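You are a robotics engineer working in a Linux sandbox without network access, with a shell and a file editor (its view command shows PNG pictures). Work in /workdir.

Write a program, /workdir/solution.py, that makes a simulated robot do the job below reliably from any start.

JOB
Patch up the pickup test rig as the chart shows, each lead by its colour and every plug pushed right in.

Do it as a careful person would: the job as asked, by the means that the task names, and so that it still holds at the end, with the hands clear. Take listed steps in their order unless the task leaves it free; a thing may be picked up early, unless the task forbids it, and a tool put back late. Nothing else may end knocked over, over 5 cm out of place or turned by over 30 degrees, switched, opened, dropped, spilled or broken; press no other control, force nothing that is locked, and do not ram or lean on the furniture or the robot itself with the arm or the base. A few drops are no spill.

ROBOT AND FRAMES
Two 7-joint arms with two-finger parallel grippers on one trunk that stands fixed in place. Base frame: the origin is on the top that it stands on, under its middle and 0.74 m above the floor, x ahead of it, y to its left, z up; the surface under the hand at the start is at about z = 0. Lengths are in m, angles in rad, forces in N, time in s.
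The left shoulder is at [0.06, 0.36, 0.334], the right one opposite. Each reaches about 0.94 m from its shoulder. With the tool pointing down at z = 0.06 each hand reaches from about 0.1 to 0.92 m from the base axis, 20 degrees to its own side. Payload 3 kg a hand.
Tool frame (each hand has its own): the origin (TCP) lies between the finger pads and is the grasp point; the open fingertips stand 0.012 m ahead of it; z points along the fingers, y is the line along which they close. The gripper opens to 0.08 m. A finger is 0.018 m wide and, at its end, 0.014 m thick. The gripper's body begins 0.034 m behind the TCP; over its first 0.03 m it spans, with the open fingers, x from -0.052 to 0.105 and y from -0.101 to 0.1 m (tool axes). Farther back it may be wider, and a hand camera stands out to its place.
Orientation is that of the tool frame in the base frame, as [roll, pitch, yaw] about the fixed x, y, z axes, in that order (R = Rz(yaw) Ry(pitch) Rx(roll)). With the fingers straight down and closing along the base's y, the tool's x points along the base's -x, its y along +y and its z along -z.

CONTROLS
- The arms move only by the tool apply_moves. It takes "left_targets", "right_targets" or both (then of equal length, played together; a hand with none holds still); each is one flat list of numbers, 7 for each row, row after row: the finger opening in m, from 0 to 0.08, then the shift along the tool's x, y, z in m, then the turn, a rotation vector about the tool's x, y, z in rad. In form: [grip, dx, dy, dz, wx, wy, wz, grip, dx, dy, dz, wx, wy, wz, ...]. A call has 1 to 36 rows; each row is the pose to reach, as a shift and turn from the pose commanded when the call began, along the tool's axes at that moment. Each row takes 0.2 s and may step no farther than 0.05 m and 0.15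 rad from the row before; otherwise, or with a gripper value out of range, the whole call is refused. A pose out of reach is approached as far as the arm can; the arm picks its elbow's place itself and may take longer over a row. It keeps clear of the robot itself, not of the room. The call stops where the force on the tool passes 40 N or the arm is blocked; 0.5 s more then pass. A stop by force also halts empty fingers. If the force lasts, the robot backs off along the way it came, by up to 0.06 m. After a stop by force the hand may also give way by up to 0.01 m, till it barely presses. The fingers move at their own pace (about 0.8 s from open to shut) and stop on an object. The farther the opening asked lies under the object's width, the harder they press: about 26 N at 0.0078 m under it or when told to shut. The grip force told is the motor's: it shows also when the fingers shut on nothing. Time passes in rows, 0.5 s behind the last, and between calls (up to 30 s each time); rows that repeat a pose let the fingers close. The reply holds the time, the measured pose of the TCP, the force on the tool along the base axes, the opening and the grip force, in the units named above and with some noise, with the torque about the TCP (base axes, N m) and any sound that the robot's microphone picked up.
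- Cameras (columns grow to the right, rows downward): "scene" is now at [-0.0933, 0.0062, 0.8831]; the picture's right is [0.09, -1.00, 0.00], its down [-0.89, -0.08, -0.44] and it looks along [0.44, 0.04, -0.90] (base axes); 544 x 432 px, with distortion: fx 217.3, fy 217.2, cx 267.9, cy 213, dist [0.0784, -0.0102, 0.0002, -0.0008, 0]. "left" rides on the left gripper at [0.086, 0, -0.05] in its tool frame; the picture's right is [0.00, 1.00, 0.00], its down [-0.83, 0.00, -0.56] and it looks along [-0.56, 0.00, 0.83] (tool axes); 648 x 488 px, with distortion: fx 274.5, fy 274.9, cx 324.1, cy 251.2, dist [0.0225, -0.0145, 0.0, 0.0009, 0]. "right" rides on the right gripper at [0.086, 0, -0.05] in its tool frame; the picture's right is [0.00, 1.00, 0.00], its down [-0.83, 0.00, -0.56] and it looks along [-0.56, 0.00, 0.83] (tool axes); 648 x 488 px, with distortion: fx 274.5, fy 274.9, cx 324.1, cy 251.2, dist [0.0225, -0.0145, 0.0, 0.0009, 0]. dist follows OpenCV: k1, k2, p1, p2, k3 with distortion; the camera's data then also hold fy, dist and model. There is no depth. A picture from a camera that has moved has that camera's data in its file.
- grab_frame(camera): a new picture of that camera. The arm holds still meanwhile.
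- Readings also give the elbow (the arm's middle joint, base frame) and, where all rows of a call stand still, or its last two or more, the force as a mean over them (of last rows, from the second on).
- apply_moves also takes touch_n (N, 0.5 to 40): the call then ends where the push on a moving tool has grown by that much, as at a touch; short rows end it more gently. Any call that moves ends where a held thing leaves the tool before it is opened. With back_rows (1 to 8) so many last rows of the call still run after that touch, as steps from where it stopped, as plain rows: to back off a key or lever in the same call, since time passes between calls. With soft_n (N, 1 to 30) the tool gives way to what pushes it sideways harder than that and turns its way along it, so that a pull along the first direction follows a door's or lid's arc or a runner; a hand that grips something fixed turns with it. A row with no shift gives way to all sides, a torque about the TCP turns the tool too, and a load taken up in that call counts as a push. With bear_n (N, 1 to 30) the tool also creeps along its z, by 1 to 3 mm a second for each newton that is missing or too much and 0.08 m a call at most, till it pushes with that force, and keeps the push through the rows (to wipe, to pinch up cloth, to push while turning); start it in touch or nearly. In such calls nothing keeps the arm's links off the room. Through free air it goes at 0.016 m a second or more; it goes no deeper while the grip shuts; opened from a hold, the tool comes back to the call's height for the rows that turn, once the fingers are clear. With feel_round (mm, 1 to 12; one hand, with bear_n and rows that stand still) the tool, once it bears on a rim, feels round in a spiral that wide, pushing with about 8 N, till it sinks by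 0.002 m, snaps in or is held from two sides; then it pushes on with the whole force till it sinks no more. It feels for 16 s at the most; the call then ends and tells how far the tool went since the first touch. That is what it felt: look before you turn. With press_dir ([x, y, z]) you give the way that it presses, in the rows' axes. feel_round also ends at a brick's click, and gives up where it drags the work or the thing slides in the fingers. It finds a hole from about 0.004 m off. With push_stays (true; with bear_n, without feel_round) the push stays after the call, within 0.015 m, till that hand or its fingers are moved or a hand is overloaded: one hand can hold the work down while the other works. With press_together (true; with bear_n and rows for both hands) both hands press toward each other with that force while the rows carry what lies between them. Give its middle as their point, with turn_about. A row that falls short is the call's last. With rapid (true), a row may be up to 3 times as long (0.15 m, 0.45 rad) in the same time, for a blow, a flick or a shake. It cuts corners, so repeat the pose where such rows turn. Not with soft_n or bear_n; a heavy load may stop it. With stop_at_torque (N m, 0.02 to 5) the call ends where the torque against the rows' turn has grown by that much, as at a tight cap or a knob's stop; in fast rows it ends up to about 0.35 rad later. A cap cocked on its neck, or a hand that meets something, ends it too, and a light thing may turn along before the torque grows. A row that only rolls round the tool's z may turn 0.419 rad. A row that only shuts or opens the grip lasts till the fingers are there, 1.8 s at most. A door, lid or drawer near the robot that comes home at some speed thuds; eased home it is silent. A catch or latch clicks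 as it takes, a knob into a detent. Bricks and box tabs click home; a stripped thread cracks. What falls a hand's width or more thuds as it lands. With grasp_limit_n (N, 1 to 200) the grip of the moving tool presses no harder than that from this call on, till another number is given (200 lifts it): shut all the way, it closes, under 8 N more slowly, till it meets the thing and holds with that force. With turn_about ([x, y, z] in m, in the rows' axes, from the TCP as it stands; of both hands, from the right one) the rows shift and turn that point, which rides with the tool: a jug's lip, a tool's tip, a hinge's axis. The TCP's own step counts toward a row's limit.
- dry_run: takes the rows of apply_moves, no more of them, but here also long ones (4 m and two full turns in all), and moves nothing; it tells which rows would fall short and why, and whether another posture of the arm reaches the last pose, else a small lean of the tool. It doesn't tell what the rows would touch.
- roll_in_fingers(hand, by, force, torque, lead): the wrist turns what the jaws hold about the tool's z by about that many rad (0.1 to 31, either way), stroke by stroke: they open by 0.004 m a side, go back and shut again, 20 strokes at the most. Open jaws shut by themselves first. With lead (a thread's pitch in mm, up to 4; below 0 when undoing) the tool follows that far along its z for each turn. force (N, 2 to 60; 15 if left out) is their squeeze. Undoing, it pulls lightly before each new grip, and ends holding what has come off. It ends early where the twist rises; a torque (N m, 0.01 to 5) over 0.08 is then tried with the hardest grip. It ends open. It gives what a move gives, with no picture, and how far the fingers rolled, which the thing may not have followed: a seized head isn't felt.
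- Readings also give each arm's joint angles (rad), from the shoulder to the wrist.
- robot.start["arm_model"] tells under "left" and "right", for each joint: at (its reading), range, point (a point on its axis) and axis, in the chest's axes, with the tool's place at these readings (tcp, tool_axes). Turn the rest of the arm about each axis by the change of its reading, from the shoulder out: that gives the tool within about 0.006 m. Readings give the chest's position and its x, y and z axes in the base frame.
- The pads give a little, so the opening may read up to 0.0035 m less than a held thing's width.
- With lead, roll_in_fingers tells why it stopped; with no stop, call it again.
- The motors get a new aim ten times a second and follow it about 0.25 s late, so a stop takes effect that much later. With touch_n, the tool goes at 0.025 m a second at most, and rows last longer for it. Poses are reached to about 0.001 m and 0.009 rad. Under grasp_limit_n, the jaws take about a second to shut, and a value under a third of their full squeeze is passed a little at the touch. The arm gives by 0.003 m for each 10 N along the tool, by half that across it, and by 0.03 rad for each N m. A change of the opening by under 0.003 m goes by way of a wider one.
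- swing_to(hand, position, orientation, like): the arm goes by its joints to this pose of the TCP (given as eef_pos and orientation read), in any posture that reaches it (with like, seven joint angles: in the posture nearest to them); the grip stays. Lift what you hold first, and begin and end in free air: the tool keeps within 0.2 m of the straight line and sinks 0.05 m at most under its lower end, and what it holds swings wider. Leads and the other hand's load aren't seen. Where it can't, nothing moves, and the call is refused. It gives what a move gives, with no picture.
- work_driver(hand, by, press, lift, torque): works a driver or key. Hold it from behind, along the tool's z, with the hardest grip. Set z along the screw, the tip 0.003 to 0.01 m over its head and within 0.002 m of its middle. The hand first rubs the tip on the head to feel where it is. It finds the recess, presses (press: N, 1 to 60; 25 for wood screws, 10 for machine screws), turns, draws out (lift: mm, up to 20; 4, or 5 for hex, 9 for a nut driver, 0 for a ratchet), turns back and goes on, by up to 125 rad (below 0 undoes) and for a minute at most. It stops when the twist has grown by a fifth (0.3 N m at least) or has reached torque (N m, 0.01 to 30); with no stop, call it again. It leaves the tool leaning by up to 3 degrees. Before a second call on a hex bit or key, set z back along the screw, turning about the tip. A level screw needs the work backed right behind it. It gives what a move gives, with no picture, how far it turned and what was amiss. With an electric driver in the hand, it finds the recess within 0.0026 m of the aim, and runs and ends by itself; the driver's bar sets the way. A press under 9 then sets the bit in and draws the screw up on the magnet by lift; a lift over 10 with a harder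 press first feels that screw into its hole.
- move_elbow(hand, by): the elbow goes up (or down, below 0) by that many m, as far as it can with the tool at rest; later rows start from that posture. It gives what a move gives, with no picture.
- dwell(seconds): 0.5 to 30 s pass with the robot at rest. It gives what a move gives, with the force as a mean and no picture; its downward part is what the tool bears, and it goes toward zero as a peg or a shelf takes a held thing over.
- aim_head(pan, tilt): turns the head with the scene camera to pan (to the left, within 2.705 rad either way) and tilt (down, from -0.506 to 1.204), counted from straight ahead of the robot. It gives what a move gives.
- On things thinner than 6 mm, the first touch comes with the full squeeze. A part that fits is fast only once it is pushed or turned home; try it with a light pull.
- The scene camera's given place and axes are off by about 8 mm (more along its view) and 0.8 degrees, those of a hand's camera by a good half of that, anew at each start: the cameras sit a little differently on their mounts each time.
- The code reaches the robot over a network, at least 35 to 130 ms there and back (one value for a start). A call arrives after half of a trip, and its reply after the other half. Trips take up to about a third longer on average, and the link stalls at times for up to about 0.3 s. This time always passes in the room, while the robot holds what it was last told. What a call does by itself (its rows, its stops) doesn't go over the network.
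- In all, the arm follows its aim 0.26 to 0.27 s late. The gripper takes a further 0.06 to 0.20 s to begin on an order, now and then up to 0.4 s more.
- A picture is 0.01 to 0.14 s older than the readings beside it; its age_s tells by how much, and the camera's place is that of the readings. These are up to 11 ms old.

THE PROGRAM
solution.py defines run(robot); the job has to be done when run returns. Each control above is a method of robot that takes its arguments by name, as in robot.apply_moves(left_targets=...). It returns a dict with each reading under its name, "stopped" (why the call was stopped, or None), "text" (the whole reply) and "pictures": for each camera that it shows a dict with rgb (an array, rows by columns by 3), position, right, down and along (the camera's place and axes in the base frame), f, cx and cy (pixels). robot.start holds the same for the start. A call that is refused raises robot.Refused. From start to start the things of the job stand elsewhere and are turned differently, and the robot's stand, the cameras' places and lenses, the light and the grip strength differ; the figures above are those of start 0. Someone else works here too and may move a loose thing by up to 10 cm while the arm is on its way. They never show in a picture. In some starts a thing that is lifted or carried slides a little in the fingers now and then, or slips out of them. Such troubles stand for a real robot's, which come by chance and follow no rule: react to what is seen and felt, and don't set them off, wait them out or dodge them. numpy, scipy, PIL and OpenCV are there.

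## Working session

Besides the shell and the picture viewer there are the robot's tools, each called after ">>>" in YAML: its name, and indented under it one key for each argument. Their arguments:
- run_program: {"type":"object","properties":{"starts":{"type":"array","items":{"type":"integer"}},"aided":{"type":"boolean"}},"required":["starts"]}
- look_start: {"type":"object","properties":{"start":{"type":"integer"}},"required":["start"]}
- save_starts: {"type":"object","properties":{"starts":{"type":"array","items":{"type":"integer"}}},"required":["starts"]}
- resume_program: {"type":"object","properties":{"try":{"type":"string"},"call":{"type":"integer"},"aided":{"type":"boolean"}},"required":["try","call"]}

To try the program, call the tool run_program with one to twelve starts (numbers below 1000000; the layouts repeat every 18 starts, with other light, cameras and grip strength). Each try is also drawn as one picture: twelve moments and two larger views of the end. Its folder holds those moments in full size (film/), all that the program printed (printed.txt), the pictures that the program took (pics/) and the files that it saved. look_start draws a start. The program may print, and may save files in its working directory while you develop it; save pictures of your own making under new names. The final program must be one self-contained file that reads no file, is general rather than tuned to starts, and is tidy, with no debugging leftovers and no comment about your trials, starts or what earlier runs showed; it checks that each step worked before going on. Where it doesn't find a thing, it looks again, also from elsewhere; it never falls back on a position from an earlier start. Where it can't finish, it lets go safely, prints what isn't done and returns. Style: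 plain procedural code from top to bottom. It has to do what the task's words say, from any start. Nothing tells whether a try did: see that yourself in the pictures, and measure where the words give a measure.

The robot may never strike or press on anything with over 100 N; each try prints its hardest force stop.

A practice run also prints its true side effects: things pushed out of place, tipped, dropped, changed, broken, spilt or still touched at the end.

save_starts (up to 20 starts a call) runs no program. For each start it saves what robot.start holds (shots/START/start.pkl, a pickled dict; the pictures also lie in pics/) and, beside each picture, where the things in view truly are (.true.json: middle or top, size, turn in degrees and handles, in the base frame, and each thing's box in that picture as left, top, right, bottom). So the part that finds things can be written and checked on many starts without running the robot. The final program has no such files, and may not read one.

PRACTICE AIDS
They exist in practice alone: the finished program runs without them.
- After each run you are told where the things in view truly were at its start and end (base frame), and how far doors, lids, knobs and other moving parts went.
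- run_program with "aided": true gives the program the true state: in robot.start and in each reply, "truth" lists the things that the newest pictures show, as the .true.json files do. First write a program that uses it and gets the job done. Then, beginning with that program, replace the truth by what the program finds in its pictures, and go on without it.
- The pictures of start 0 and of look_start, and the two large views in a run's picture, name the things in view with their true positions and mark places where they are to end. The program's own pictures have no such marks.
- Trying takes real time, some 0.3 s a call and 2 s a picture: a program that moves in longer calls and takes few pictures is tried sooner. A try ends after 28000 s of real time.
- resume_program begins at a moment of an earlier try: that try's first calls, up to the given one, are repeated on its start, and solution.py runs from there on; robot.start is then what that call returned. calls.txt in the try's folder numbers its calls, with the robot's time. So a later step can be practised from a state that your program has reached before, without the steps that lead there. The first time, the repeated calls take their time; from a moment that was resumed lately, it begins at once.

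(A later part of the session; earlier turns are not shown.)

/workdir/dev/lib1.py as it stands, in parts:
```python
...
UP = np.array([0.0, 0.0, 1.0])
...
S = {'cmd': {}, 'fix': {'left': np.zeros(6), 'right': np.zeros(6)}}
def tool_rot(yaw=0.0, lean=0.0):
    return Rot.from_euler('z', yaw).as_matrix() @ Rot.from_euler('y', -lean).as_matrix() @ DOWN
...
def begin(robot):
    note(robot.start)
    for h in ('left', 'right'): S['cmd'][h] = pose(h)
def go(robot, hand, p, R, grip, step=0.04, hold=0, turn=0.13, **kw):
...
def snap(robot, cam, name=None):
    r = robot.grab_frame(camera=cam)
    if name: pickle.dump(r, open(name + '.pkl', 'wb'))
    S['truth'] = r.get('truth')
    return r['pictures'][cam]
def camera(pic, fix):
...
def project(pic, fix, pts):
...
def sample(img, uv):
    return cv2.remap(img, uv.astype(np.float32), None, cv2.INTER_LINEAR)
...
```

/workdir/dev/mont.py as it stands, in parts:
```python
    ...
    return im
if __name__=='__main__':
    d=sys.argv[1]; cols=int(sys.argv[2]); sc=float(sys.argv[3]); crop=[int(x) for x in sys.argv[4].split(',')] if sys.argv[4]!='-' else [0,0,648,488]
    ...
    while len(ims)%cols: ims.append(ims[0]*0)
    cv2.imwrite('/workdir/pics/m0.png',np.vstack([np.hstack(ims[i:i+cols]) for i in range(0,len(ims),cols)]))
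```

```bash
cd /workdir; cat $(ls -d runs/*|tail -1)/printed.txt | cut -c1-250 | head -42
```

```text
l 77.0 [0.451  0.2888 0.0392] err [-3.7  0.8 -0.2] [3. 7. 5.] F [-10.3, 1.9, 3.0] [0.03, 0.0, 0.05] gap 0.012 25.9 None ['heard: snap']
l 78.0 [0.453  0.2888 0.0392] err [-5.6  0.7 -0.3] [4. 7. 5.] F [-15.4, 4.1, 5.3] [0.06, -0.06, 0.11] gap 0.012 26.1 None []
l 79.0 [0.455  0.2888 0.0392] err [-7.6  0.8 -0.3] [ 5. 10.  1.] F [-21.1, 2.2, 4.2] [0.02, -0.03, 0.06] gap 0.012 26.2 None []
l 80.0 [0.457  0.2888 0.0392] err [-9.5  0.8 -0.3] [ 6. 16.  1.] F [-26.5, 3.2, 5.8] [0.04, 0.05, 0.11] gap 0.0119 25.8 None []
l 81.1 [0.459  0.2888 0.0392] err [-11.2   1.   -0.7] [ 5. 17.  0.] F [-31.7, 2.7, 6.6] [0.0, 0.21, 0.07] gap 0.0119 26.2 None []
   truth [([0.467, 0.29, 0.03], 90.0, 91)]
l 82.2 [0.448  0.2888 0.0392] err [-0.3  1.  -1.3] [2. 3. 4.] F [0.8, 2.3, 0.5] [0.01, 0.15, 0.04] gap 0.0119 25.5 None []
l 83.2 [0.446  0.2888 0.0392] err [ 1.6  1.  -1.4] [-1. -0.  3.] F [6.2, 1.7, -0.5] [-0.01, 0.17, 0.0] gap 0.0119 26.3 None []
l 84.2 [0.443  0.2888 0.0392] err [ 3.3  0.5 -1.1] [ 2. -2.  7.] F [10.1, 4.0, -2.1] [0.0, 0.08, 0.11] gap 0.0119 26.2 None []
l 85.2 [0.44   0.2888 0.0392] err [ 3.2  0.6 -1.3] [-0. -4.  4.] F [11.4, 1.6, -2.7] [0.01, 0.08, 0.07] gap 0.0119 25.8 None []
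l 86.2 [0.437  0.2888 0.0392] err [ 1.8  0.7 -1.1] [ 2. -2.  5.] F [9.8, 2.1, -3.3] [-0.03, 0.13, 0.07] gap 0.0119 25.9 None []
l 87.2 [0.434  0.2888 0.0392] err [ 1.5  0.7 -0.9] [ 2. -2.  5.] F [4.7, 2.7, 0.1] [0.01, 0.05, 0.13] gap 0.0119 25.7 None []
   truth [([0.454, 0.29, 0.03], 90.0, 91)]
l 89.4 [0.405  0.2888 0.0392] err [-0.4 -0.1 -0.5] [-1. -2.  1.] F [0.0, 0.2, -0.3] [0.02, 0.02, -0.03] gap 0.0119 26.4 None ['heard: pop']
   truth [([0.424, 0.289, 0.03], 90.0, 91)]
offset 0.003 0
l 90.5 [0.412  0.293  0.0372] err [-0.3 -0.2 -0.8] [-1. -2.  1.] F [0.1, -0.4, -0.8] [0.04, -0.01, -0.02] gap 0.0119 26.6 None []
l 92.1 [0.432  0.293  0.0372] err [-14.5   0.5  -1.3] [1. 0. 2.] F [-1.9, 0.0, -1.0] [0.0, 0.03, -0.01] gap 0.0119 25.5 stopped in row 5 (left hand): the force on the tool changed by as much as was asked; the commanded pose now lies on the row's line
   truth [([0.437, 0.294, 0.027], 90.0, 91)]
l 93.4 [0.408  0.293  0.0372] err [ 0.4 -0.3  0.1] [-1. -2.  1.] F [-0.7, -0.7, -1.2] [0.01, -0.01, 0.01] gap 0.0119 26.1 None []
offset -0.0035 0
l 94.5 [0.412  0.2865 0.0372] err [ 0.3 -0.7  0. ] [-1. -2.  1.] F [0.7, 0.5, -0.1] [-0.02, 0.03, -0.04] gap 0.0119 25.8 None []
l 96.0 [0.432  0.2865 0.0372] err [-14.1  -1.1   1.1] [-1. -2. -1.] F [-3.1, -0.6, -0.2] [0.01, -0.01, 0.0] gap 0.0119 26.0 stopped in row 5 (left hand): the force on the tool changed by as much as was asked; the commanded pose now lies on the row's 
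   truth [([0.437, 0.285, 0.029], 90.0, 91)]
l 97.2 [0.408  0.2865 0.0372] err [-0.2  0.4 -0.5] [-1. -2.  1.] F [0.4, -0.9, 0.6] [0.0, 0.0, 0.03] gap 0.0119 26.1 None []
offset 0 -0.003
l 98.3 [0.412  0.29   0.0342] err [-0.8  0.4 -0.6] [-1. -2.  1.] F [0.0, 0.9, -0.7] [-0.01, 0.0, 0.02] gap 0.0119 25.5 None []
l 99.7 [0.432  0.29   0.0342] err [-14.4   0.9  -0.8] [1. 0. 2.] F [-1.6, 0.1, -0.3] [-0.02, 0.03, 0.03] gap 0.0119 26.2 stopped in row 4 (left hand): the force on the tool changed by as much as was asked; the commanded pose now lies on the row's lin
   truth [([0.437, 0.291, 0.025], 90.0, 91)]
l 100.9 [0.408  0.29   0.0342] err [ 0.5 -0.2  0.1] [-1. -2.  1.] F [-0.4, -0.7, 0.0] [-0.01, 0.01, 0.03] gap 0.0119 25.5 None []
offset 0 0.0045
l 101.9 [0.412  0.29   0.0417] err [ 0.2 -0.1  0.4] [-1. -2.  1.] F [-0.2, -0.4, -0.4] [-0.04, 0.01, 0.0] gap 0.0119 26.1 None []
l 103.4 [0.432  0.29   0.0417] err [-14.    0.4   0.5] [ 2.  3. -1.] F [-1.5, 0.2, -0.1] [0.01, -0.01, 0.05] gap 0.0119 25.7 stopped in row 4 (left hand): the force on the tool changed by as much as was asked; the commanded pose now lies on the row's
   truth [([0.437, 0.29, 0.033], 90.0, 90)]
l 104.7 [0.408  0.29   0.0417] err [ 0.2 -0.6 -0.3] [ 2.  3. -1.] F [0.9, 0.0, -0.4] [0.0, -0.02, -0.02] gap 0.0119 26.5 None []
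offset 0.006 0
l 105.7 [0.412  0.296  0.0372] err [ 0.3 -1.  -1.1] [-6.  1. -0.] F [0.1, 0.3, -0.1] [0.01, 0.0, 0.0] gap 0.0119 25.7 None []
l 107.2 [0.432  0.296  0.0372] err [-14.4  -0.4  -1.5] [-6.  1. -0.] F [-1.2, -0.5, 0.1] [0.0, -0.01, -0.04] gap 0.0119 26.0 stopped in row 5 (left hand): the force on the tool changed by as much as was asked; the commanded pose now lies on the row's
   truth [([0.437, 0.295, 0.027], 90.0, 91)]
l 108.3 [0.408  0.296  0.0372] err [0.6 0.1 0.9] [ 3.  2. -1.] F [-0.3, 0.4, -0.4] [0.03, 0.02, -0.02] gap 0.0119 26.2 None []
l 109.4 [0.412  0.29   0.0372] err [0.3 0.1 1.8] [ 2.  2. -1.] F [-0.8, 0.1, 0.2] [-0.03, -0.03, 0.01] gap 0.0119 26.7 None []
l 112.6 [0.465  0.29   0.0372] err [-17.4  -0.3   1.2] [ 6.  7. -2.] F [0.2, -0.4, 0.2] [-0.03, 0.1, -0.01] gap 0.0119 25.4 stopped in row 13 (left hand): the force on the tool changed by as much as was asked; the commanded pose now lies on the row's
```

```bash
cd /workdir; cat > dev/t1.py <<'EOF'
exec(open('dev/lib1.py').read())
def load(path):
    r=pickle.load(open(path,'rb')); return list(r['pictures'].values())[0]
fl,_=pickle.load(open('runs/004_start0/fix.pkl','rb'))
fr=np.array([1.6,-2.8,-8.5,15.5,-5.4,5.7])/1000
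def view(p,fix,o,e1,e2,a0,a1,b0,b1,res=0.0005,grid=0.02):
    a=np.arange(a0,a1,res);b=np.arange(b0,b1,res)
    X=o+a[None,:,None]*e1+b[:,None,None]*e2
    im=sample(p['rgb'],project(p,fix,X))[:,:,::-1]; im=(255*(im/255.)**.6).astype('u1')
    for g in np.arange(-.4,.4,grid):
        u=int(round((g-a0)/res)); v=int(round((g-b0)/res))
        if 0<=u<im.shape[1]: im[::4,u]=(0,255,255); cv2.putText(im,f'{g*1000:.0f}',(u,10),0,.35,(0,255,0))
        if 0<=v<im.shape[0]: im[v,::4]=(0,255,255); cv2.putText(im,f'{g*1000:.0f}',(0,v),0,.35,(0,255,0))
    return im
if __name__=='__main__':
  R=tool_rot(); o=np.array([0.3512,-0.1997,0.1503])
  A=view(load('runs/003_start0/d2.pkl'),fl,o,R[:,0],R[:,2],-.08,.13,-.15,.03)
  R=tool_rot(-1.2); o=np.array([0.3504,-0.1998,0.1508])
  B=view(load('runs/003_start0/d1.pkl'),fl,o,R[:,1],R[:,2],-.12,.12,-.15,.03)
  R=tool_rot(0,.3); o=np.array([0.4452,0.2896,0.038])
  C=view(load('runs/004_start0/side1.pkl'),fr,o,R[:,0],R[:,2],-.08,.13,-.15,.03)
  D=view(load('runs/004_start0/cal6.pkl'),fl,np.array([.477,0,0]),-np.eye(3)[1],-UP,0.0,.33,-.13,.01)
  E=view(load('runs/004_start0/cal2.pkl'),fl,np.array([.477,0,0]),-np.eye(3)[1],-UP,-0.33,0.0,-.13,.01)
  cv2.imwrite('pics/m0.png',np.vstack([np.hstack([A,B,C])[:,:1320],np.hstack([E,D])[:,:1320]]))
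EOF
python3 dev/t1.py
```

```text
(no output)
```

View /workdir/pics/m0.png

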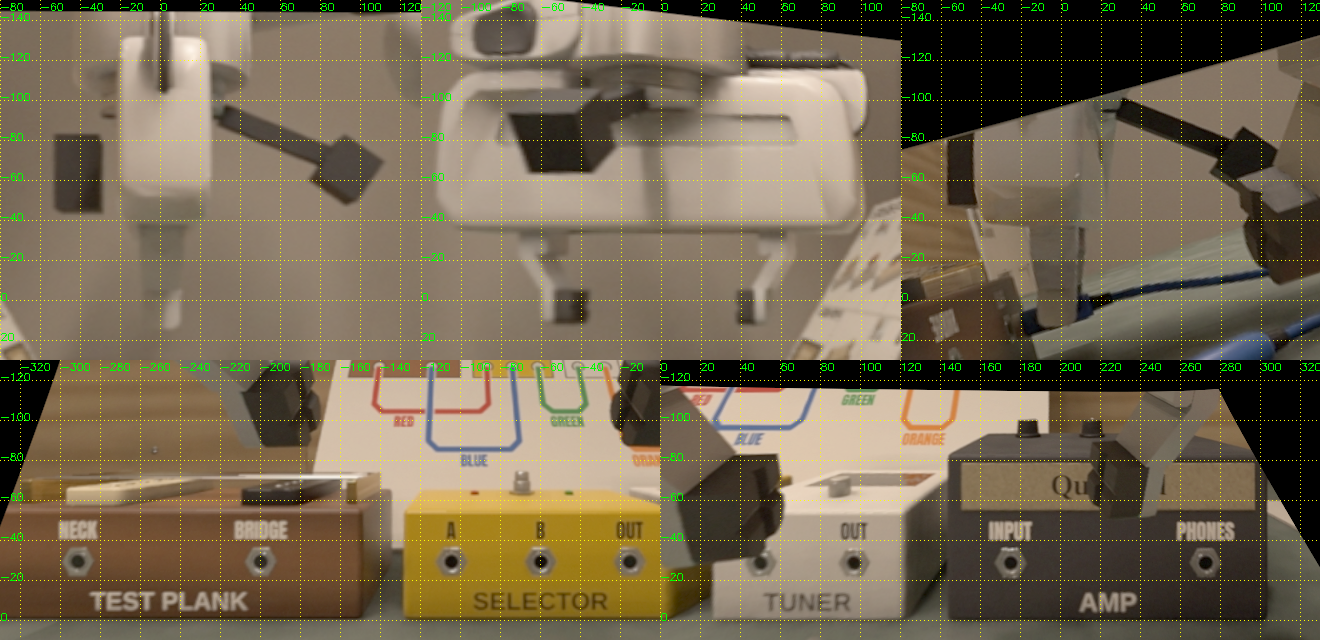

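```bash
cd /workdir; cat > dev/e4.py <<'EOF'
def dry(robot, hand, poses):
    p0, R0 = S['cmd'][hand]
    rows = [[0.08, *(R0.T @ (np.array(p) - p0)), *Rot.from_matrix(R0.T @ R).as_rotvec()] for p, R in poses]
    return robot.dry_run(**{hand + '_targets': [float(x) for x in np.ravel(rows)]})
def run(robot):
    begin(robot)
    H = 'left'
    go(robot, 'right', [0.38, -0.55, 0.33], tool_rot(), 0.08)
    go(robot, H, [0.42, 0.25, 0.2], tool_rot(), 0.08)
    seen = set(); out = []
    for lean in (0.25, 0.0):
      for yaw in (0, 0.9, -0.9):
        print('lean', lean, 'yaw', yaw)
        for x in (0.40, 0.36, 0.32, 0.28, 0.22):
            line = ''
            for y in (-0.35, 0.05, 0.15, 0.25, 0.36, 0.5):
                R = tool_rot(yaw, lean)
                r = dry(robot, H, [([x, y, 0.07], R), ([x, y, 0.015], R)])
                out.append((lean, yaw, x, y, r))
                if r['text'] not in seen and len(seen) < 8: seen.add(r['text']); print(r)
                line += ' ' + str(len(r['text']))
            print(x, line)
    pickle.dump(out, open('dry.pkl', 'wb'))
    for x in (0.40, 0.36, 0.33, 0.30):
        r = go(robot, H, [x, 0.36, 0.06], tool_rot(0, 0.25), 0.08, hold=1); print(r['left_joint angles'], r['left_elbow'])
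EOF
cat dev/lib1.py dev/e4.py > solution.py
```

```text
(no output)
```

>>> run_program:
  starts: [0]

```text
start 0: the program ran to its end; ended at 28 s after 186 calls; force stops 0; side effects: none; picture: runs/006_start0/film.png
truly, at the start (base frame, m): red patch lead middle [0.292, -0.101, 0.003]; red jack plug middle [0.406, -0.055, 0.007], turned 101.0 degrees; red jack plug middle [0.415, -0.1, 0.007], turned 101.0 degrees; blue patch lead middle [0.267, 0.181, 0.003]; blue jack plug middle [0.382, 0.226, 0.007], turned 101.0 degrees; blue jack plug middle [0.39, 0.18, 0.007], turned 101.0 degrees; green patch lead middle [0.18, -0.106, 0.004]; green jack plug middle [0.304, -0.095, 0.007], turned 82.0 degrees; green jack plug middle [0.296, -0.148, 0.007], turned 83.0 degrees; orange patch lead middle [0.258, 0.108, 0.003]; orange jack plug middle [0.382, 0.12, 0.007], turned 85.0 degrees; orange jack plug middle [0.378, 0.074, 0.007], turned 85.0 degrees; patch chart middle [0.686, 0.02, 0.133], turned -90.0 degrees
truly, at the end (base frame, m): red patch lead middle [0.292, -0.101, 0.003]; red jack plug middle [0.406, -0.055, 0.007], turned 101.0 degrees; red jack plug middle [0.415, -0.1, 0.007], turned 101.0 degrees; blue patch lead middle [0.267, 0.181, 0.003]; blue jack plug middle [0.382, 0.226, 0.007], turned 101.0 degrees; blue jack plug middle [0.39, 0.18, 0.007], turned 101.0 degrees; green patch lead middle [0.18, -0.106, 0.004]; green jack plug middle [0.304, -0.095, 0.007], turned 82.0 degrees; green jack plug middle [0.296, -0.148, 0.007], turned 83.0 degrees; orange patch lead middle [0.258, 0.108, 0.003]; orange jack plug middle [0.382, 0.12, 0.007], turned 85.0 degrees; orange jack plug middle [0.378, 0.074, 0.007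], turned 85.0 degrees; pickup leaflet middle [0.579, -0.61, 0.133], turned -90.0 degrees; red scrap tray middle [0.33, -0.415, 0.014], turned -90.0 degrees; new copper coil middle [0.3, -0.785, 0.006], turned -82.0 degrees; pickup baseplate middle [0.38, -0.81, 0.009], turned -94.0 degrees
st pose from here)", 'pictures': {}}
{'stopped': None, 'text': 'left hand would fall short: row 1, 2 (row 1: joint 4 at its end (1 is at the shoulder); short by 0.119 m and 0.122 rad; no clear posture reaches the last pose from here; it does with the tool turned by [0.0, 0.262, 0.0] rad about the base axes)', 'left hand would fall short': 'row 1, 2 (row 1: joint 4 at its end (1 is at the shoulder); short by 0.119 m and 0.122 rad; no clear posture reaches the last pose from here; it does with the tool turned by [0.0, 0.262, 0.0] rad about the base axes)', 'pictures': {}}
{'stopped': None, 'text': 'left hand would fall short: row 1, 2 (row 1: joint 4 at its end (1 is at the shoulder); short by 0.151 m and 0.14 rad; no clear posture reaches the last pose from here)', 'left hand would fall short': 'row 1, 2 (row 1: joint 4 at its end (1 is at the shoulder); short by 0.151 m and 0.14 rad; no clear posture reaches the last pose from here)', 'pictures': {}}
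0.22  163 21 21 244 168 163
lean 0.25 yaw 0.9
0.4  251 21 21 21 21 21
0.36  21 21 21 21 21 21
0.32  160 21 21 21 21 21
0.28  238 21 21 21 169 169
0.22  238 21 21 247 247 251
lean 0.25 yaw -0.9
0.4  21 21 21 21 21 21
0.36  21 21 21 21 21 21
0.32  21 21 21 21 21 21
0.28  21 21 21 21 169 166
0.22  163 21 21 250 169 169
lean 0.0 yaw 0
0.4  21 21 21 21 21 21
0.36  21 21 21 21 21 21
0.32  21 21 21 21 21 21
0.28  21 21 21 21 161 21
0.22  161 21 21 167 167 161
lean 0.0 yaw 0.9
0.4  21 21 21 21 21 21
0.36  21 21 21 21 21 21
0.32  21 21 21 21 21 21
0.28  157 21 21 21 169 21
0.22  238 21 21 246 247 163
lean 0.0 yaw -0.9
0.4  21 21 21 21 21 21
0.36  21 21 21 21 21 21
0.32  21 21 21 21 21 21
0.28  21 21 21 21 169 21
0.22  241 21 21 246 247 163
l 24.0 [0.4  0.36 0.06] err [-0.2 -1.5 -1. ] [ 0. -0. -1.] F [-0.2, 0.3, 0.5] [-0.02, -0.02, 0.02] gap 0.0799 0.0 None []
[-1.607, -0.567, 2.007, 2.78, 1.909, 0.408, -1.365] [0.1416, 0.1647, 0.5796]
l 25.2 [0.36 0.36 0.06] err [-1.2 -1.4 -0.4] [ 2. -0. -1.] F [0.1, 0.3, -0.1] [-0.05, 0.0, 0.01] gap 0.0799 0.1 None []
[-1.487, -0.511, 1.951, 2.876, 2.023, 0.377, -1.447] [0.1214, 0.1712, 0.5969]
l 26.2 [0.33 0.36 0.06] err [-1.3 -2.1 -0.3] [ 0. -0. -1.] F [-0.1, 0.6, 0.1] [-0.03, 0.03, -0.01] gap 0.0799 0.0 None []
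[-1.374, -0.482, 1.899, 2.948, 2.114, 0.365, -1.497] [0.1013, 0.1776, 0.6045]
l 27.5 [0.3  0.36 0.06] err [ 0.  -2.3  0.3] [ 0. -0. -0.] F [0.0, 0.6, -0.3] [-0.01, -0.02, 0.02] gap 0.0799 0.0 None []
[-1.208, -0.501, 1.831, 3.028, 2.18, 0.396, -1.48] [0.0749, 0.177, 0.6047]
```

```bash
cd /workdir; cat $(ls -d runs/*|tail -1)/printed.txt | grep "^{" | cut -c1-700 | head -8
```

```text
{'stopped': None, 'text': 'every row is in reach', 'every row is in reach': '', 'pictures': {}}
{'stopped': None, 'text': "left hand would fall short: row 1, 2 (row 1: the arm would meet the robot's body; short by 0.018 m and 0.0 rad; no clear posture reaches the last pose from here; it does with the tool turned by [-0.175, 0.192, -0.052] rad about the base axes)", 'left hand would fall short': "row 1, 2 (row 1: the arm would meet the robot's body; short by 0.018 m and 0.0 rad; no clear posture reaches the last pose from here; it does with the tool turned by [-0.175, 0.192, -0.052] rad about the base axes)", 'pictures': {}}
{'stopped': None, 'text': 'left hand would fall short: row 1 (row 1: joint 4 at its end (1 is at the shoulder); short by 0.051 m and 0.07 rad; another posture of the arm reaches the last pose)', 'left hand would fall short': 'row 1 (row 1: joint 4 at its end (1 is at the shoulder); short by 0.051 m and 0.07 rad; another posture of the arm reaches the last pose)', 'pictures': {}}
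{'stopped': None, 'text': 'left hand would fall short: row 1, 2 (row 1: joint 4 at its end (1 is at the shoulder); short by 0.097 m and 0.122 rad; no clear posture reaches the last pose from here; it does with the tool turned by [-0.175, 0.192, -0.052] rad about the base axes)', 'left hand would fall short': 'row 1, 2 (row 1: joint 4 at its end (1 is at the shoulder); short by 0.097 m and 0.122 rad; no clear posture reaches the last pose from here; it does with the tool turned by [-0.175, 0.192, -0.052] rad about the base axes)', 'pictures': {}}
{'stopped': None, 'text': 'left hand would fall short: row 1, 2 (row 1: joint 4 at its end (1 is at the shoulder); short by 0.144 m and 0.105 rad; another posture of the arm reaches the last pose)', 'left hand would fall short': 'row 1, 2 (row 1: joint 4 at its end (1 is at the shoulder); short by 0.144 m and 0.105 rad; another posture of the arm reaches the last pose)', 'pictures': {}}
{'stopped': None, 'text': "left hand would fall short: row 1, 2 (row 1: the arm would meet the robot's body; short by 0.089 m and 0.035 rad; no clear posture reaches the last pose from here)", 'left hand would fall short': "row 1, 2 (row 1: the arm would meet the robot's body; short by 0.089 m and 0.035 rad; no clear posture reaches the last pose from here)", 'pictures': {}}
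{'stopped': None, 'text': 'left hand would fall short: row 1, 2 (row 1: joint 4 at its end (1 is at the shoulder); short by 0.119 m and 0.122 rad; no clear posture reaches the last pose from here; it does with the tool turned by [0.0, 0.262, 0.0] rad about the base axes)', 'left hand would fall short': 'row 1, 2 (row 1: joint 4 at its end (1 is at the shoulder); short by 0.119 m and 0.122 rad; no clear posture reaches the last pose from here; it does with the tool turned by [0.0, 0.262, 0.0] rad about the base axes)', 'pictures': {}}
{'stopped': None, 'text': 'left hand would fall short: row 1, 2 (row 1: joint 4 at its end (1 is at the shoulder); short by 0.151 m and 0.14 rad; no clear posture reaches the last pose from here)', 'left hand would fall short': 'row 1, 2 (row 1: joint 4 at its end (1 is at the shoulder); short by 0.151 m and 0.14 rad; no clear posture reaches the last pose from here)', 'pictures': {}}
```

```bash
cd /workdir; cat > dev/t2.py <<'EOF'
exec(open('dev/t1.py').read().split("if __name__")[0])
ex=np.eye(3)
a=np.array([np.cos(.192),np.sin(.192),0]); n=np.cross(UP,a)
c=np.array([.382,.226,.0067])+0.0085*a
ims=[view(load('runs/005_start0/top.pkl'),fl,np.array([.4745,.29,.03]),ex[0],ex[1],-.07,.04,-.012,.012,res=.0001,grid=.005)]
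for nme in ('cal0','pre0'):
    ims.append(view(load(f'runs/004_start0/{nme}.pkl'),fl,c,a,n,-.07,.04,-.012,.012,res=.0001,grid=.005))
a=np.array([np.cos(-.087),np.sin(-.087),0]); c=np.array([.382,.12,.0067])+0.0085*a
ims.append(view(load(f'runs/004_start0/side0.pkl'),fr,c,a,-UP,-.07,.04,-.012,.012,res=.0001,grid=.005))
cv2.imwrite('pics/m0.png',np.vstack(ims))
EOF
python3 dev/t2.py
cat > dev/t3.py <<'EOF'
exec(open('dev/lib1.py').read())
import matplotlib; matplotlib.use('agg'); import matplotlib.pyplot as plt
fig,ax=plt.subplots(1,2,figsize=(15,7))
for i in range(18):
    d=pickle.load(open(f'shots/{i}/start.pkl','rb'))
    for c in ('left','right'):
        im=cv2.GaussianBlur(d['pictures'][c]['rgb'],(0,0),1).astype('f4')[::9,::9].reshape(-1,3)
        L=np.log(im+6)
        ax[0].scatter(L[:,0]-L[:,1],L[:,2]-L[:,1],c=im/255,s=2)
        hsv=cv2.cvtColor((im/255)[None],cv2.COLOR_RGB2HSV)[0]
        ax[1].scatter((hsv[:,0]+60)%360-60,hsv[:,1],c=im/255,s=2)
ax[0].grid();ax[1].grid();plt.tight_layout();plt.savefig('pics/m1.png',dpi=90)
EOF
python3 dev/t3.py
```

```text
Traceback (most recent call last):
  File "/workdir/dev/t3.py", line 2, in <module>
    import matplotlib; matplotlib.use('agg'); import matplotlib.pyplot as plt
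    ^^^^^^^^^^^^^^^^^
ModuleNotFoundError: No module named 'matplotlib'
```

View /workdir/pics/m0.png

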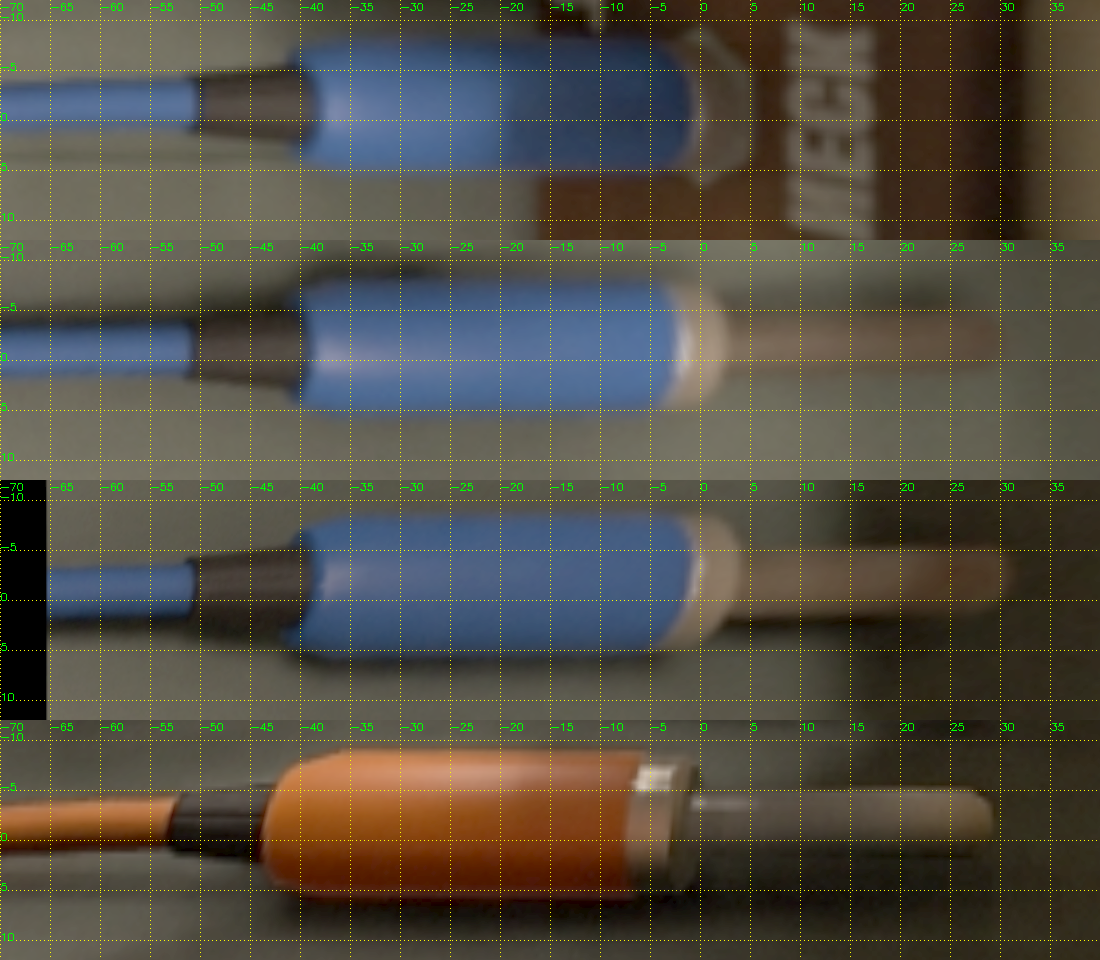

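View /workdir/pics/m1.png

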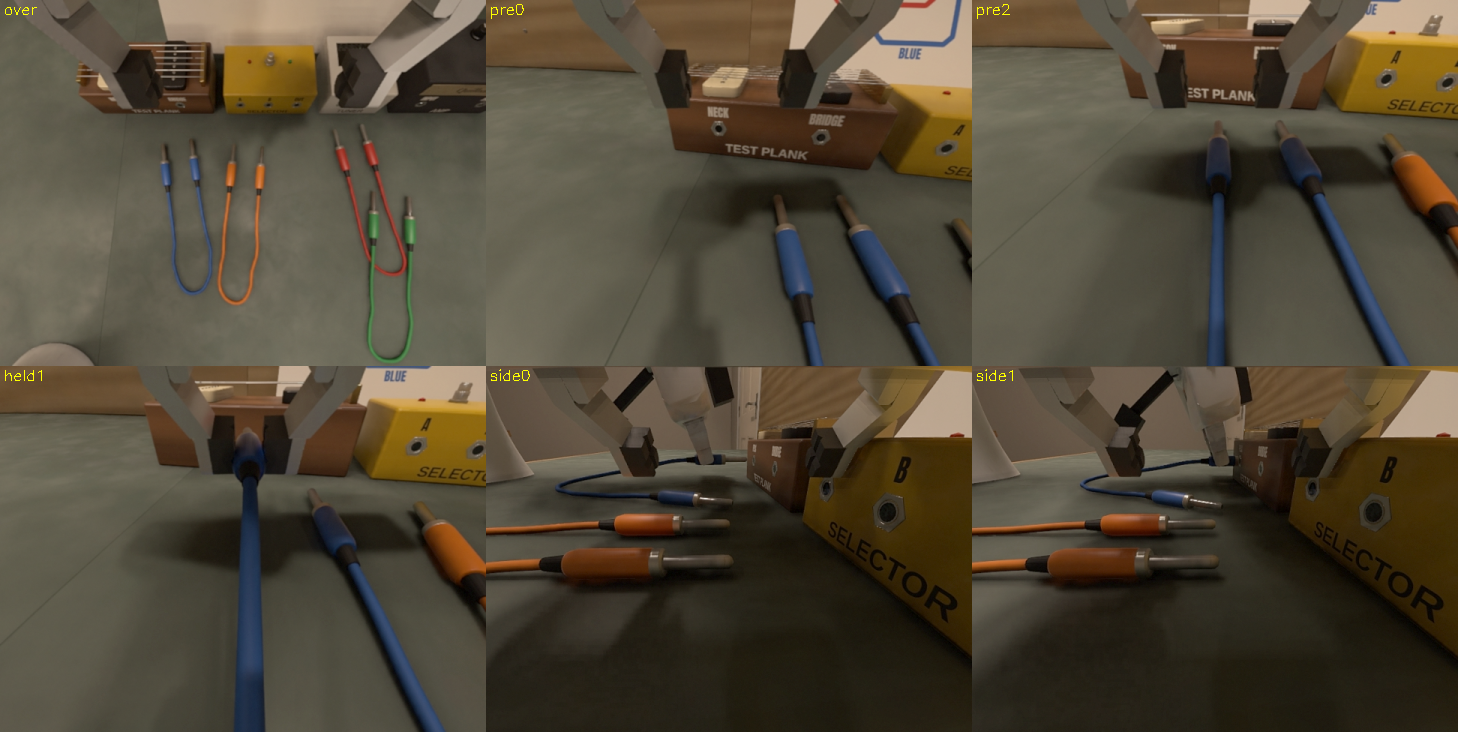

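```bash
cd /workdir; cat > dev/t4.py <<'EOF'
exec(open('dev/t1.py').read().split("if __name__")[0])
np.set_printoptions(suppress=True,linewidth=200)
V=[([0.39,0.22,0.12],[-.2,-1.8,-1],[4,-1,2],0,.1),([.4,.2,.075],[.6,-.7,-.9],[0,3,1],-.6,.3),([.38,.1,.1],[.3,1.1,.1],[-1,-1,-3],0,.65),([.41,.05,.09],[-.6,.4,1.1],[-3,-2,-1],0,-.3),([.4,0,.075],[.1,-.2,.4],[-4,-2,2],.6,.3),([.4,-.08,.075],[-.5,0,.9],[-2,-1,1],-.5,.3),([.39,-.17,.09],[-.4,-.4,0],[1,2,-3],.3,.3)]
for i,(p,e,w,yaw,lean) in enumerate(V):
    P=load(f'runs/004_start0/cal{i}.pkl'); R=Rot.from_rotvec(np.array(w)/1000).as_matrix()@tool_rot(yaw,lean); p=np.array(p)+np.array(e)/1000
    print((R.T@(P['position']-p)*1000).round(1),(np.array([P['right'],P['along']])@R).round(4).ravel(), ((P['position']-p-R@[.086,0,-.05])*1000).round(1))
for i in range(18):
    d=pickle.load(open(f'shots/{i}/start.pkl','rb')); o=[]
    for h in ('left','right'):
        P=d['pictures'][h]; R=Rot.from_euler('xyz',d[h+'_orientation']).as_matrix()
        o+=[(R.T@(P['position']-d[h+'_eef_pos'])*1000).round(1),(P['along']@R).round(3),P['cx'],P['cy']]
    print(i,*o)
EOF
python3 dev/t4.py
```

```text
[ 86.3  -1.1 -51. ] [ 0.0002  1.      0.0003 -0.5623 -0.0002  0.8269] [-0.4 -1.2  0.9]
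[ 85.6  -1.5 -50.5] [ 0.0003  0.9999 -0.0006 -0.5629  0.0007  0.8265] [-0.6 -1.4  0.6]
[ 86.1  -1.7 -51.1] [ 0.0009  1.      0.0002 -0.5624  0.0004  0.8268] [-0.8 -1.7  0.8]
[ 86.4  -1.2 -50.7] [ 0.0007  1.     -0.0004 -0.563   0.0007  0.8265] [-0.2 -1.2  0.8]
[ 87.   -1.  -50.9] [ 0.0002  1.     -0.0003 -0.5633  0.0003  0.8263] [-0.5 -1.5  0.6]
[ 85.7  -1.6 -50.8] [-0.0007  1.      0.0003 -0.5621 -0.0007  0.8271] [-0.7 -1.4  0.8]
[ 86.7  -1.3 -50.9] [-0.0001  1.     -0.0003 -0.5623  0.0001  0.827 ] [-0.6 -1.5  0.7]
0 [ 86.6  -1.3 -51.1] [-0.563  0.     0.827] 324.1 251.2 [ 86.    0.4 -51. ] [-0.563 -0.001  0.827] 324.1 251.2
1 [ 87.   -0.1 -51. ] [-0.563  0.001  0.826] 324.1 251.2 [ 86.3  -0.1 -50.9] [-0.563  0.001  0.826] 324.1 251.2
2 [ 85.4  -0.9 -50.8] [-0.561  0.001  0.828] 324.1 251.2 [ 86.1   0.3 -51. ] [-0.561 -0.     0.828] 324.1 251.2
3 [ 87.5   0.7 -50.7] [-0.562  0.004  0.827] 324.1 251.2 [ 86.1  -0.4 -50.8] [-0.562  0.004  0.827] 324.1 251.2
4 [ 87.4   0.8 -51.2] [-0.561 -0.     0.828] 324.1 251.2 [ 85.9  -0.  -51.2] [-0.562 -0.001  0.827] 324.1 251.2
5 [ 85.7   0.9 -50.9] [-0.562  0.001  0.827] 324.1 251.2 [ 85.6   0.1 -49.5] [-0.562  0.002  0.827] 324.1 251.2
6 [ 86.3  -0.2 -50. ] [-0.561  0.001  0.828] 324.1 251.2 [ 86.   -0.1 -51. ] [-0.561  0.003  0.828] 324.1 251.2
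7 [ 85.1  -1.3 -51. ] [-0.563 -0.     0.826] 324.1 251.2 [ 86.3   0.1 -51.2] [-0.563 -0.001  0.826] 324.1 251.2
8 [ 87.2   1.2 -51.1] [-0.563  0.001  0.826] 324.1 251.2 [ 87.6  -0.1 -50.3] [-0.563 -0.001  0.827] 324.1 251.2
9 [ 85.4  -1.  -51. ] [-0.562  0.001  0.827] 324.1 251.2 [ 86.3   0.5 -51.1] [-0.562 -0.     0.827] 324.1 251.2
10 [ 86.1  -1.1 -50.8] [-0.564 -0.001  0.826] 324.1 251.2 [ 86.1  -0.1 -50.6] [-0.563 -0.001  0.826] 324.1 251.2
11 [ 85.9  -1.4 -51.1] [-0.563  0.     0.826] 324.1 251.2 [ 86.2   0.3 -50.8] [-0.564  0.     0.826] 324.1 251.2
12 [ 86.4  -1.  -50.8] [-0.562 -0.003  0.827] 324.1 251.2 [ 86.    0.2 -51. ] [-0.562 -0.003  0.827] 324.1 251.2
13 [ 85.    0.3 -50.9] [-0.563  0.002  0.826] 324.1 251.2 [ 86.3   0.3 -51.2] [-0.563  0.     0.827] 324.1 251.2
14 [ 87.1  -1.2 -50.9] [-0.561  0.     0.828] 324.1 251.2 [ 86.1   0.4 -50.9] [-0.562 -0.001  0.827] 324.1 251.2
15 [ 85.    0.2 -51. ] [-0.562 -0.002  0.827] 324.1 251.2 [ 86.4   0.2 -50.7] [-0.562 -0.001  0.827] 324.1 251.2
16 [ 87.2  -0.8 -51. ] [-0.563  0.001  0.826] 324.1 251.2 [ 86.1   0.2 -50.7] [-0.563  0.     0.827] 324.1 251.2
17 [ 86.6   1.6 -50.6] [-0.563  0.     0.827] 324.1 251.2 [ 86.3  -0.3 -51.1] [-0.563  0.001  0.827] 324.1 251.2
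```

```bash
cd /workdir; cat > dev/t3.py <<'EOF'
exec(open('dev/lib1.py').read())
can=np.full((520,1440,3),255,'u1')
def add(p,st):
    x,y=np.meshgrid(np.arange(.15,.46,.01),np.arange(-.3,.6,.01))
    uv=project(p,np.zeros(6),np.stack([x,y,0*x],-1)); ok=(uv[...,0]>0)&(uv[...,0]<647)&(uv[...,1]>0)&(uv[...,1]<330)
    if ok.sum()<200: return
    mat=np.median(sample(p['rgb'],uv)[ok],0); print(mat,end='')
    raw=cv2.GaussianBlur(p['rgb'],(0,0),.7)[::st,::st].reshape(-1,3)
    im=raw*(mat.mean()/mat)
    a=im[:,0]-(im[:,1]+im[:,2])/2; b=(im[:,1]-im[:,2])*.866
    h=(np.degrees(np.arctan2(b,a))+60)%360; s=np.hypot(a,b)/(im.max(1)+15)
    u=(h*4).astype(int).clip(0,1439); v=(500-s*500).astype(int).clip(0,519)
    can[v,u]=raw[:,::-1]; can[v+1,u]=raw[:,::-1]
for i in range(18):
    d=pickle.load(open(f'shots/{i}/start.pkl','rb'))
    for c in ('left','right'): add(d['pictures'][c],2)
for h in range(-60,300,20): can[:,(h+60)*4][::3]=0; cv2.putText(can,str(h),((h+60)*4,12),0,.4,(0,0,0))
for s in range(0,500,50): can[500-s,::4]=0
cv2.imwrite('pics/m1.png',can)
EOF
python3 dev/t3.py
```

```text
[73. 69. 54.][92. 85. 65.][72. 65. 52.][136. 129. 105.][105.  99.  80.][110. 102.  80.][91. 89. 72.][79. 70. 55.][105.  92.  72.][83. 76. 61.][65. 60. 45.][106. 101.  81.][96. 90. 70.][79.  74.  57.5][81. 73. 58.][73. 68. 54.][122. 114.  88.][92. 85. 67.][115. 104.  81.]
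```

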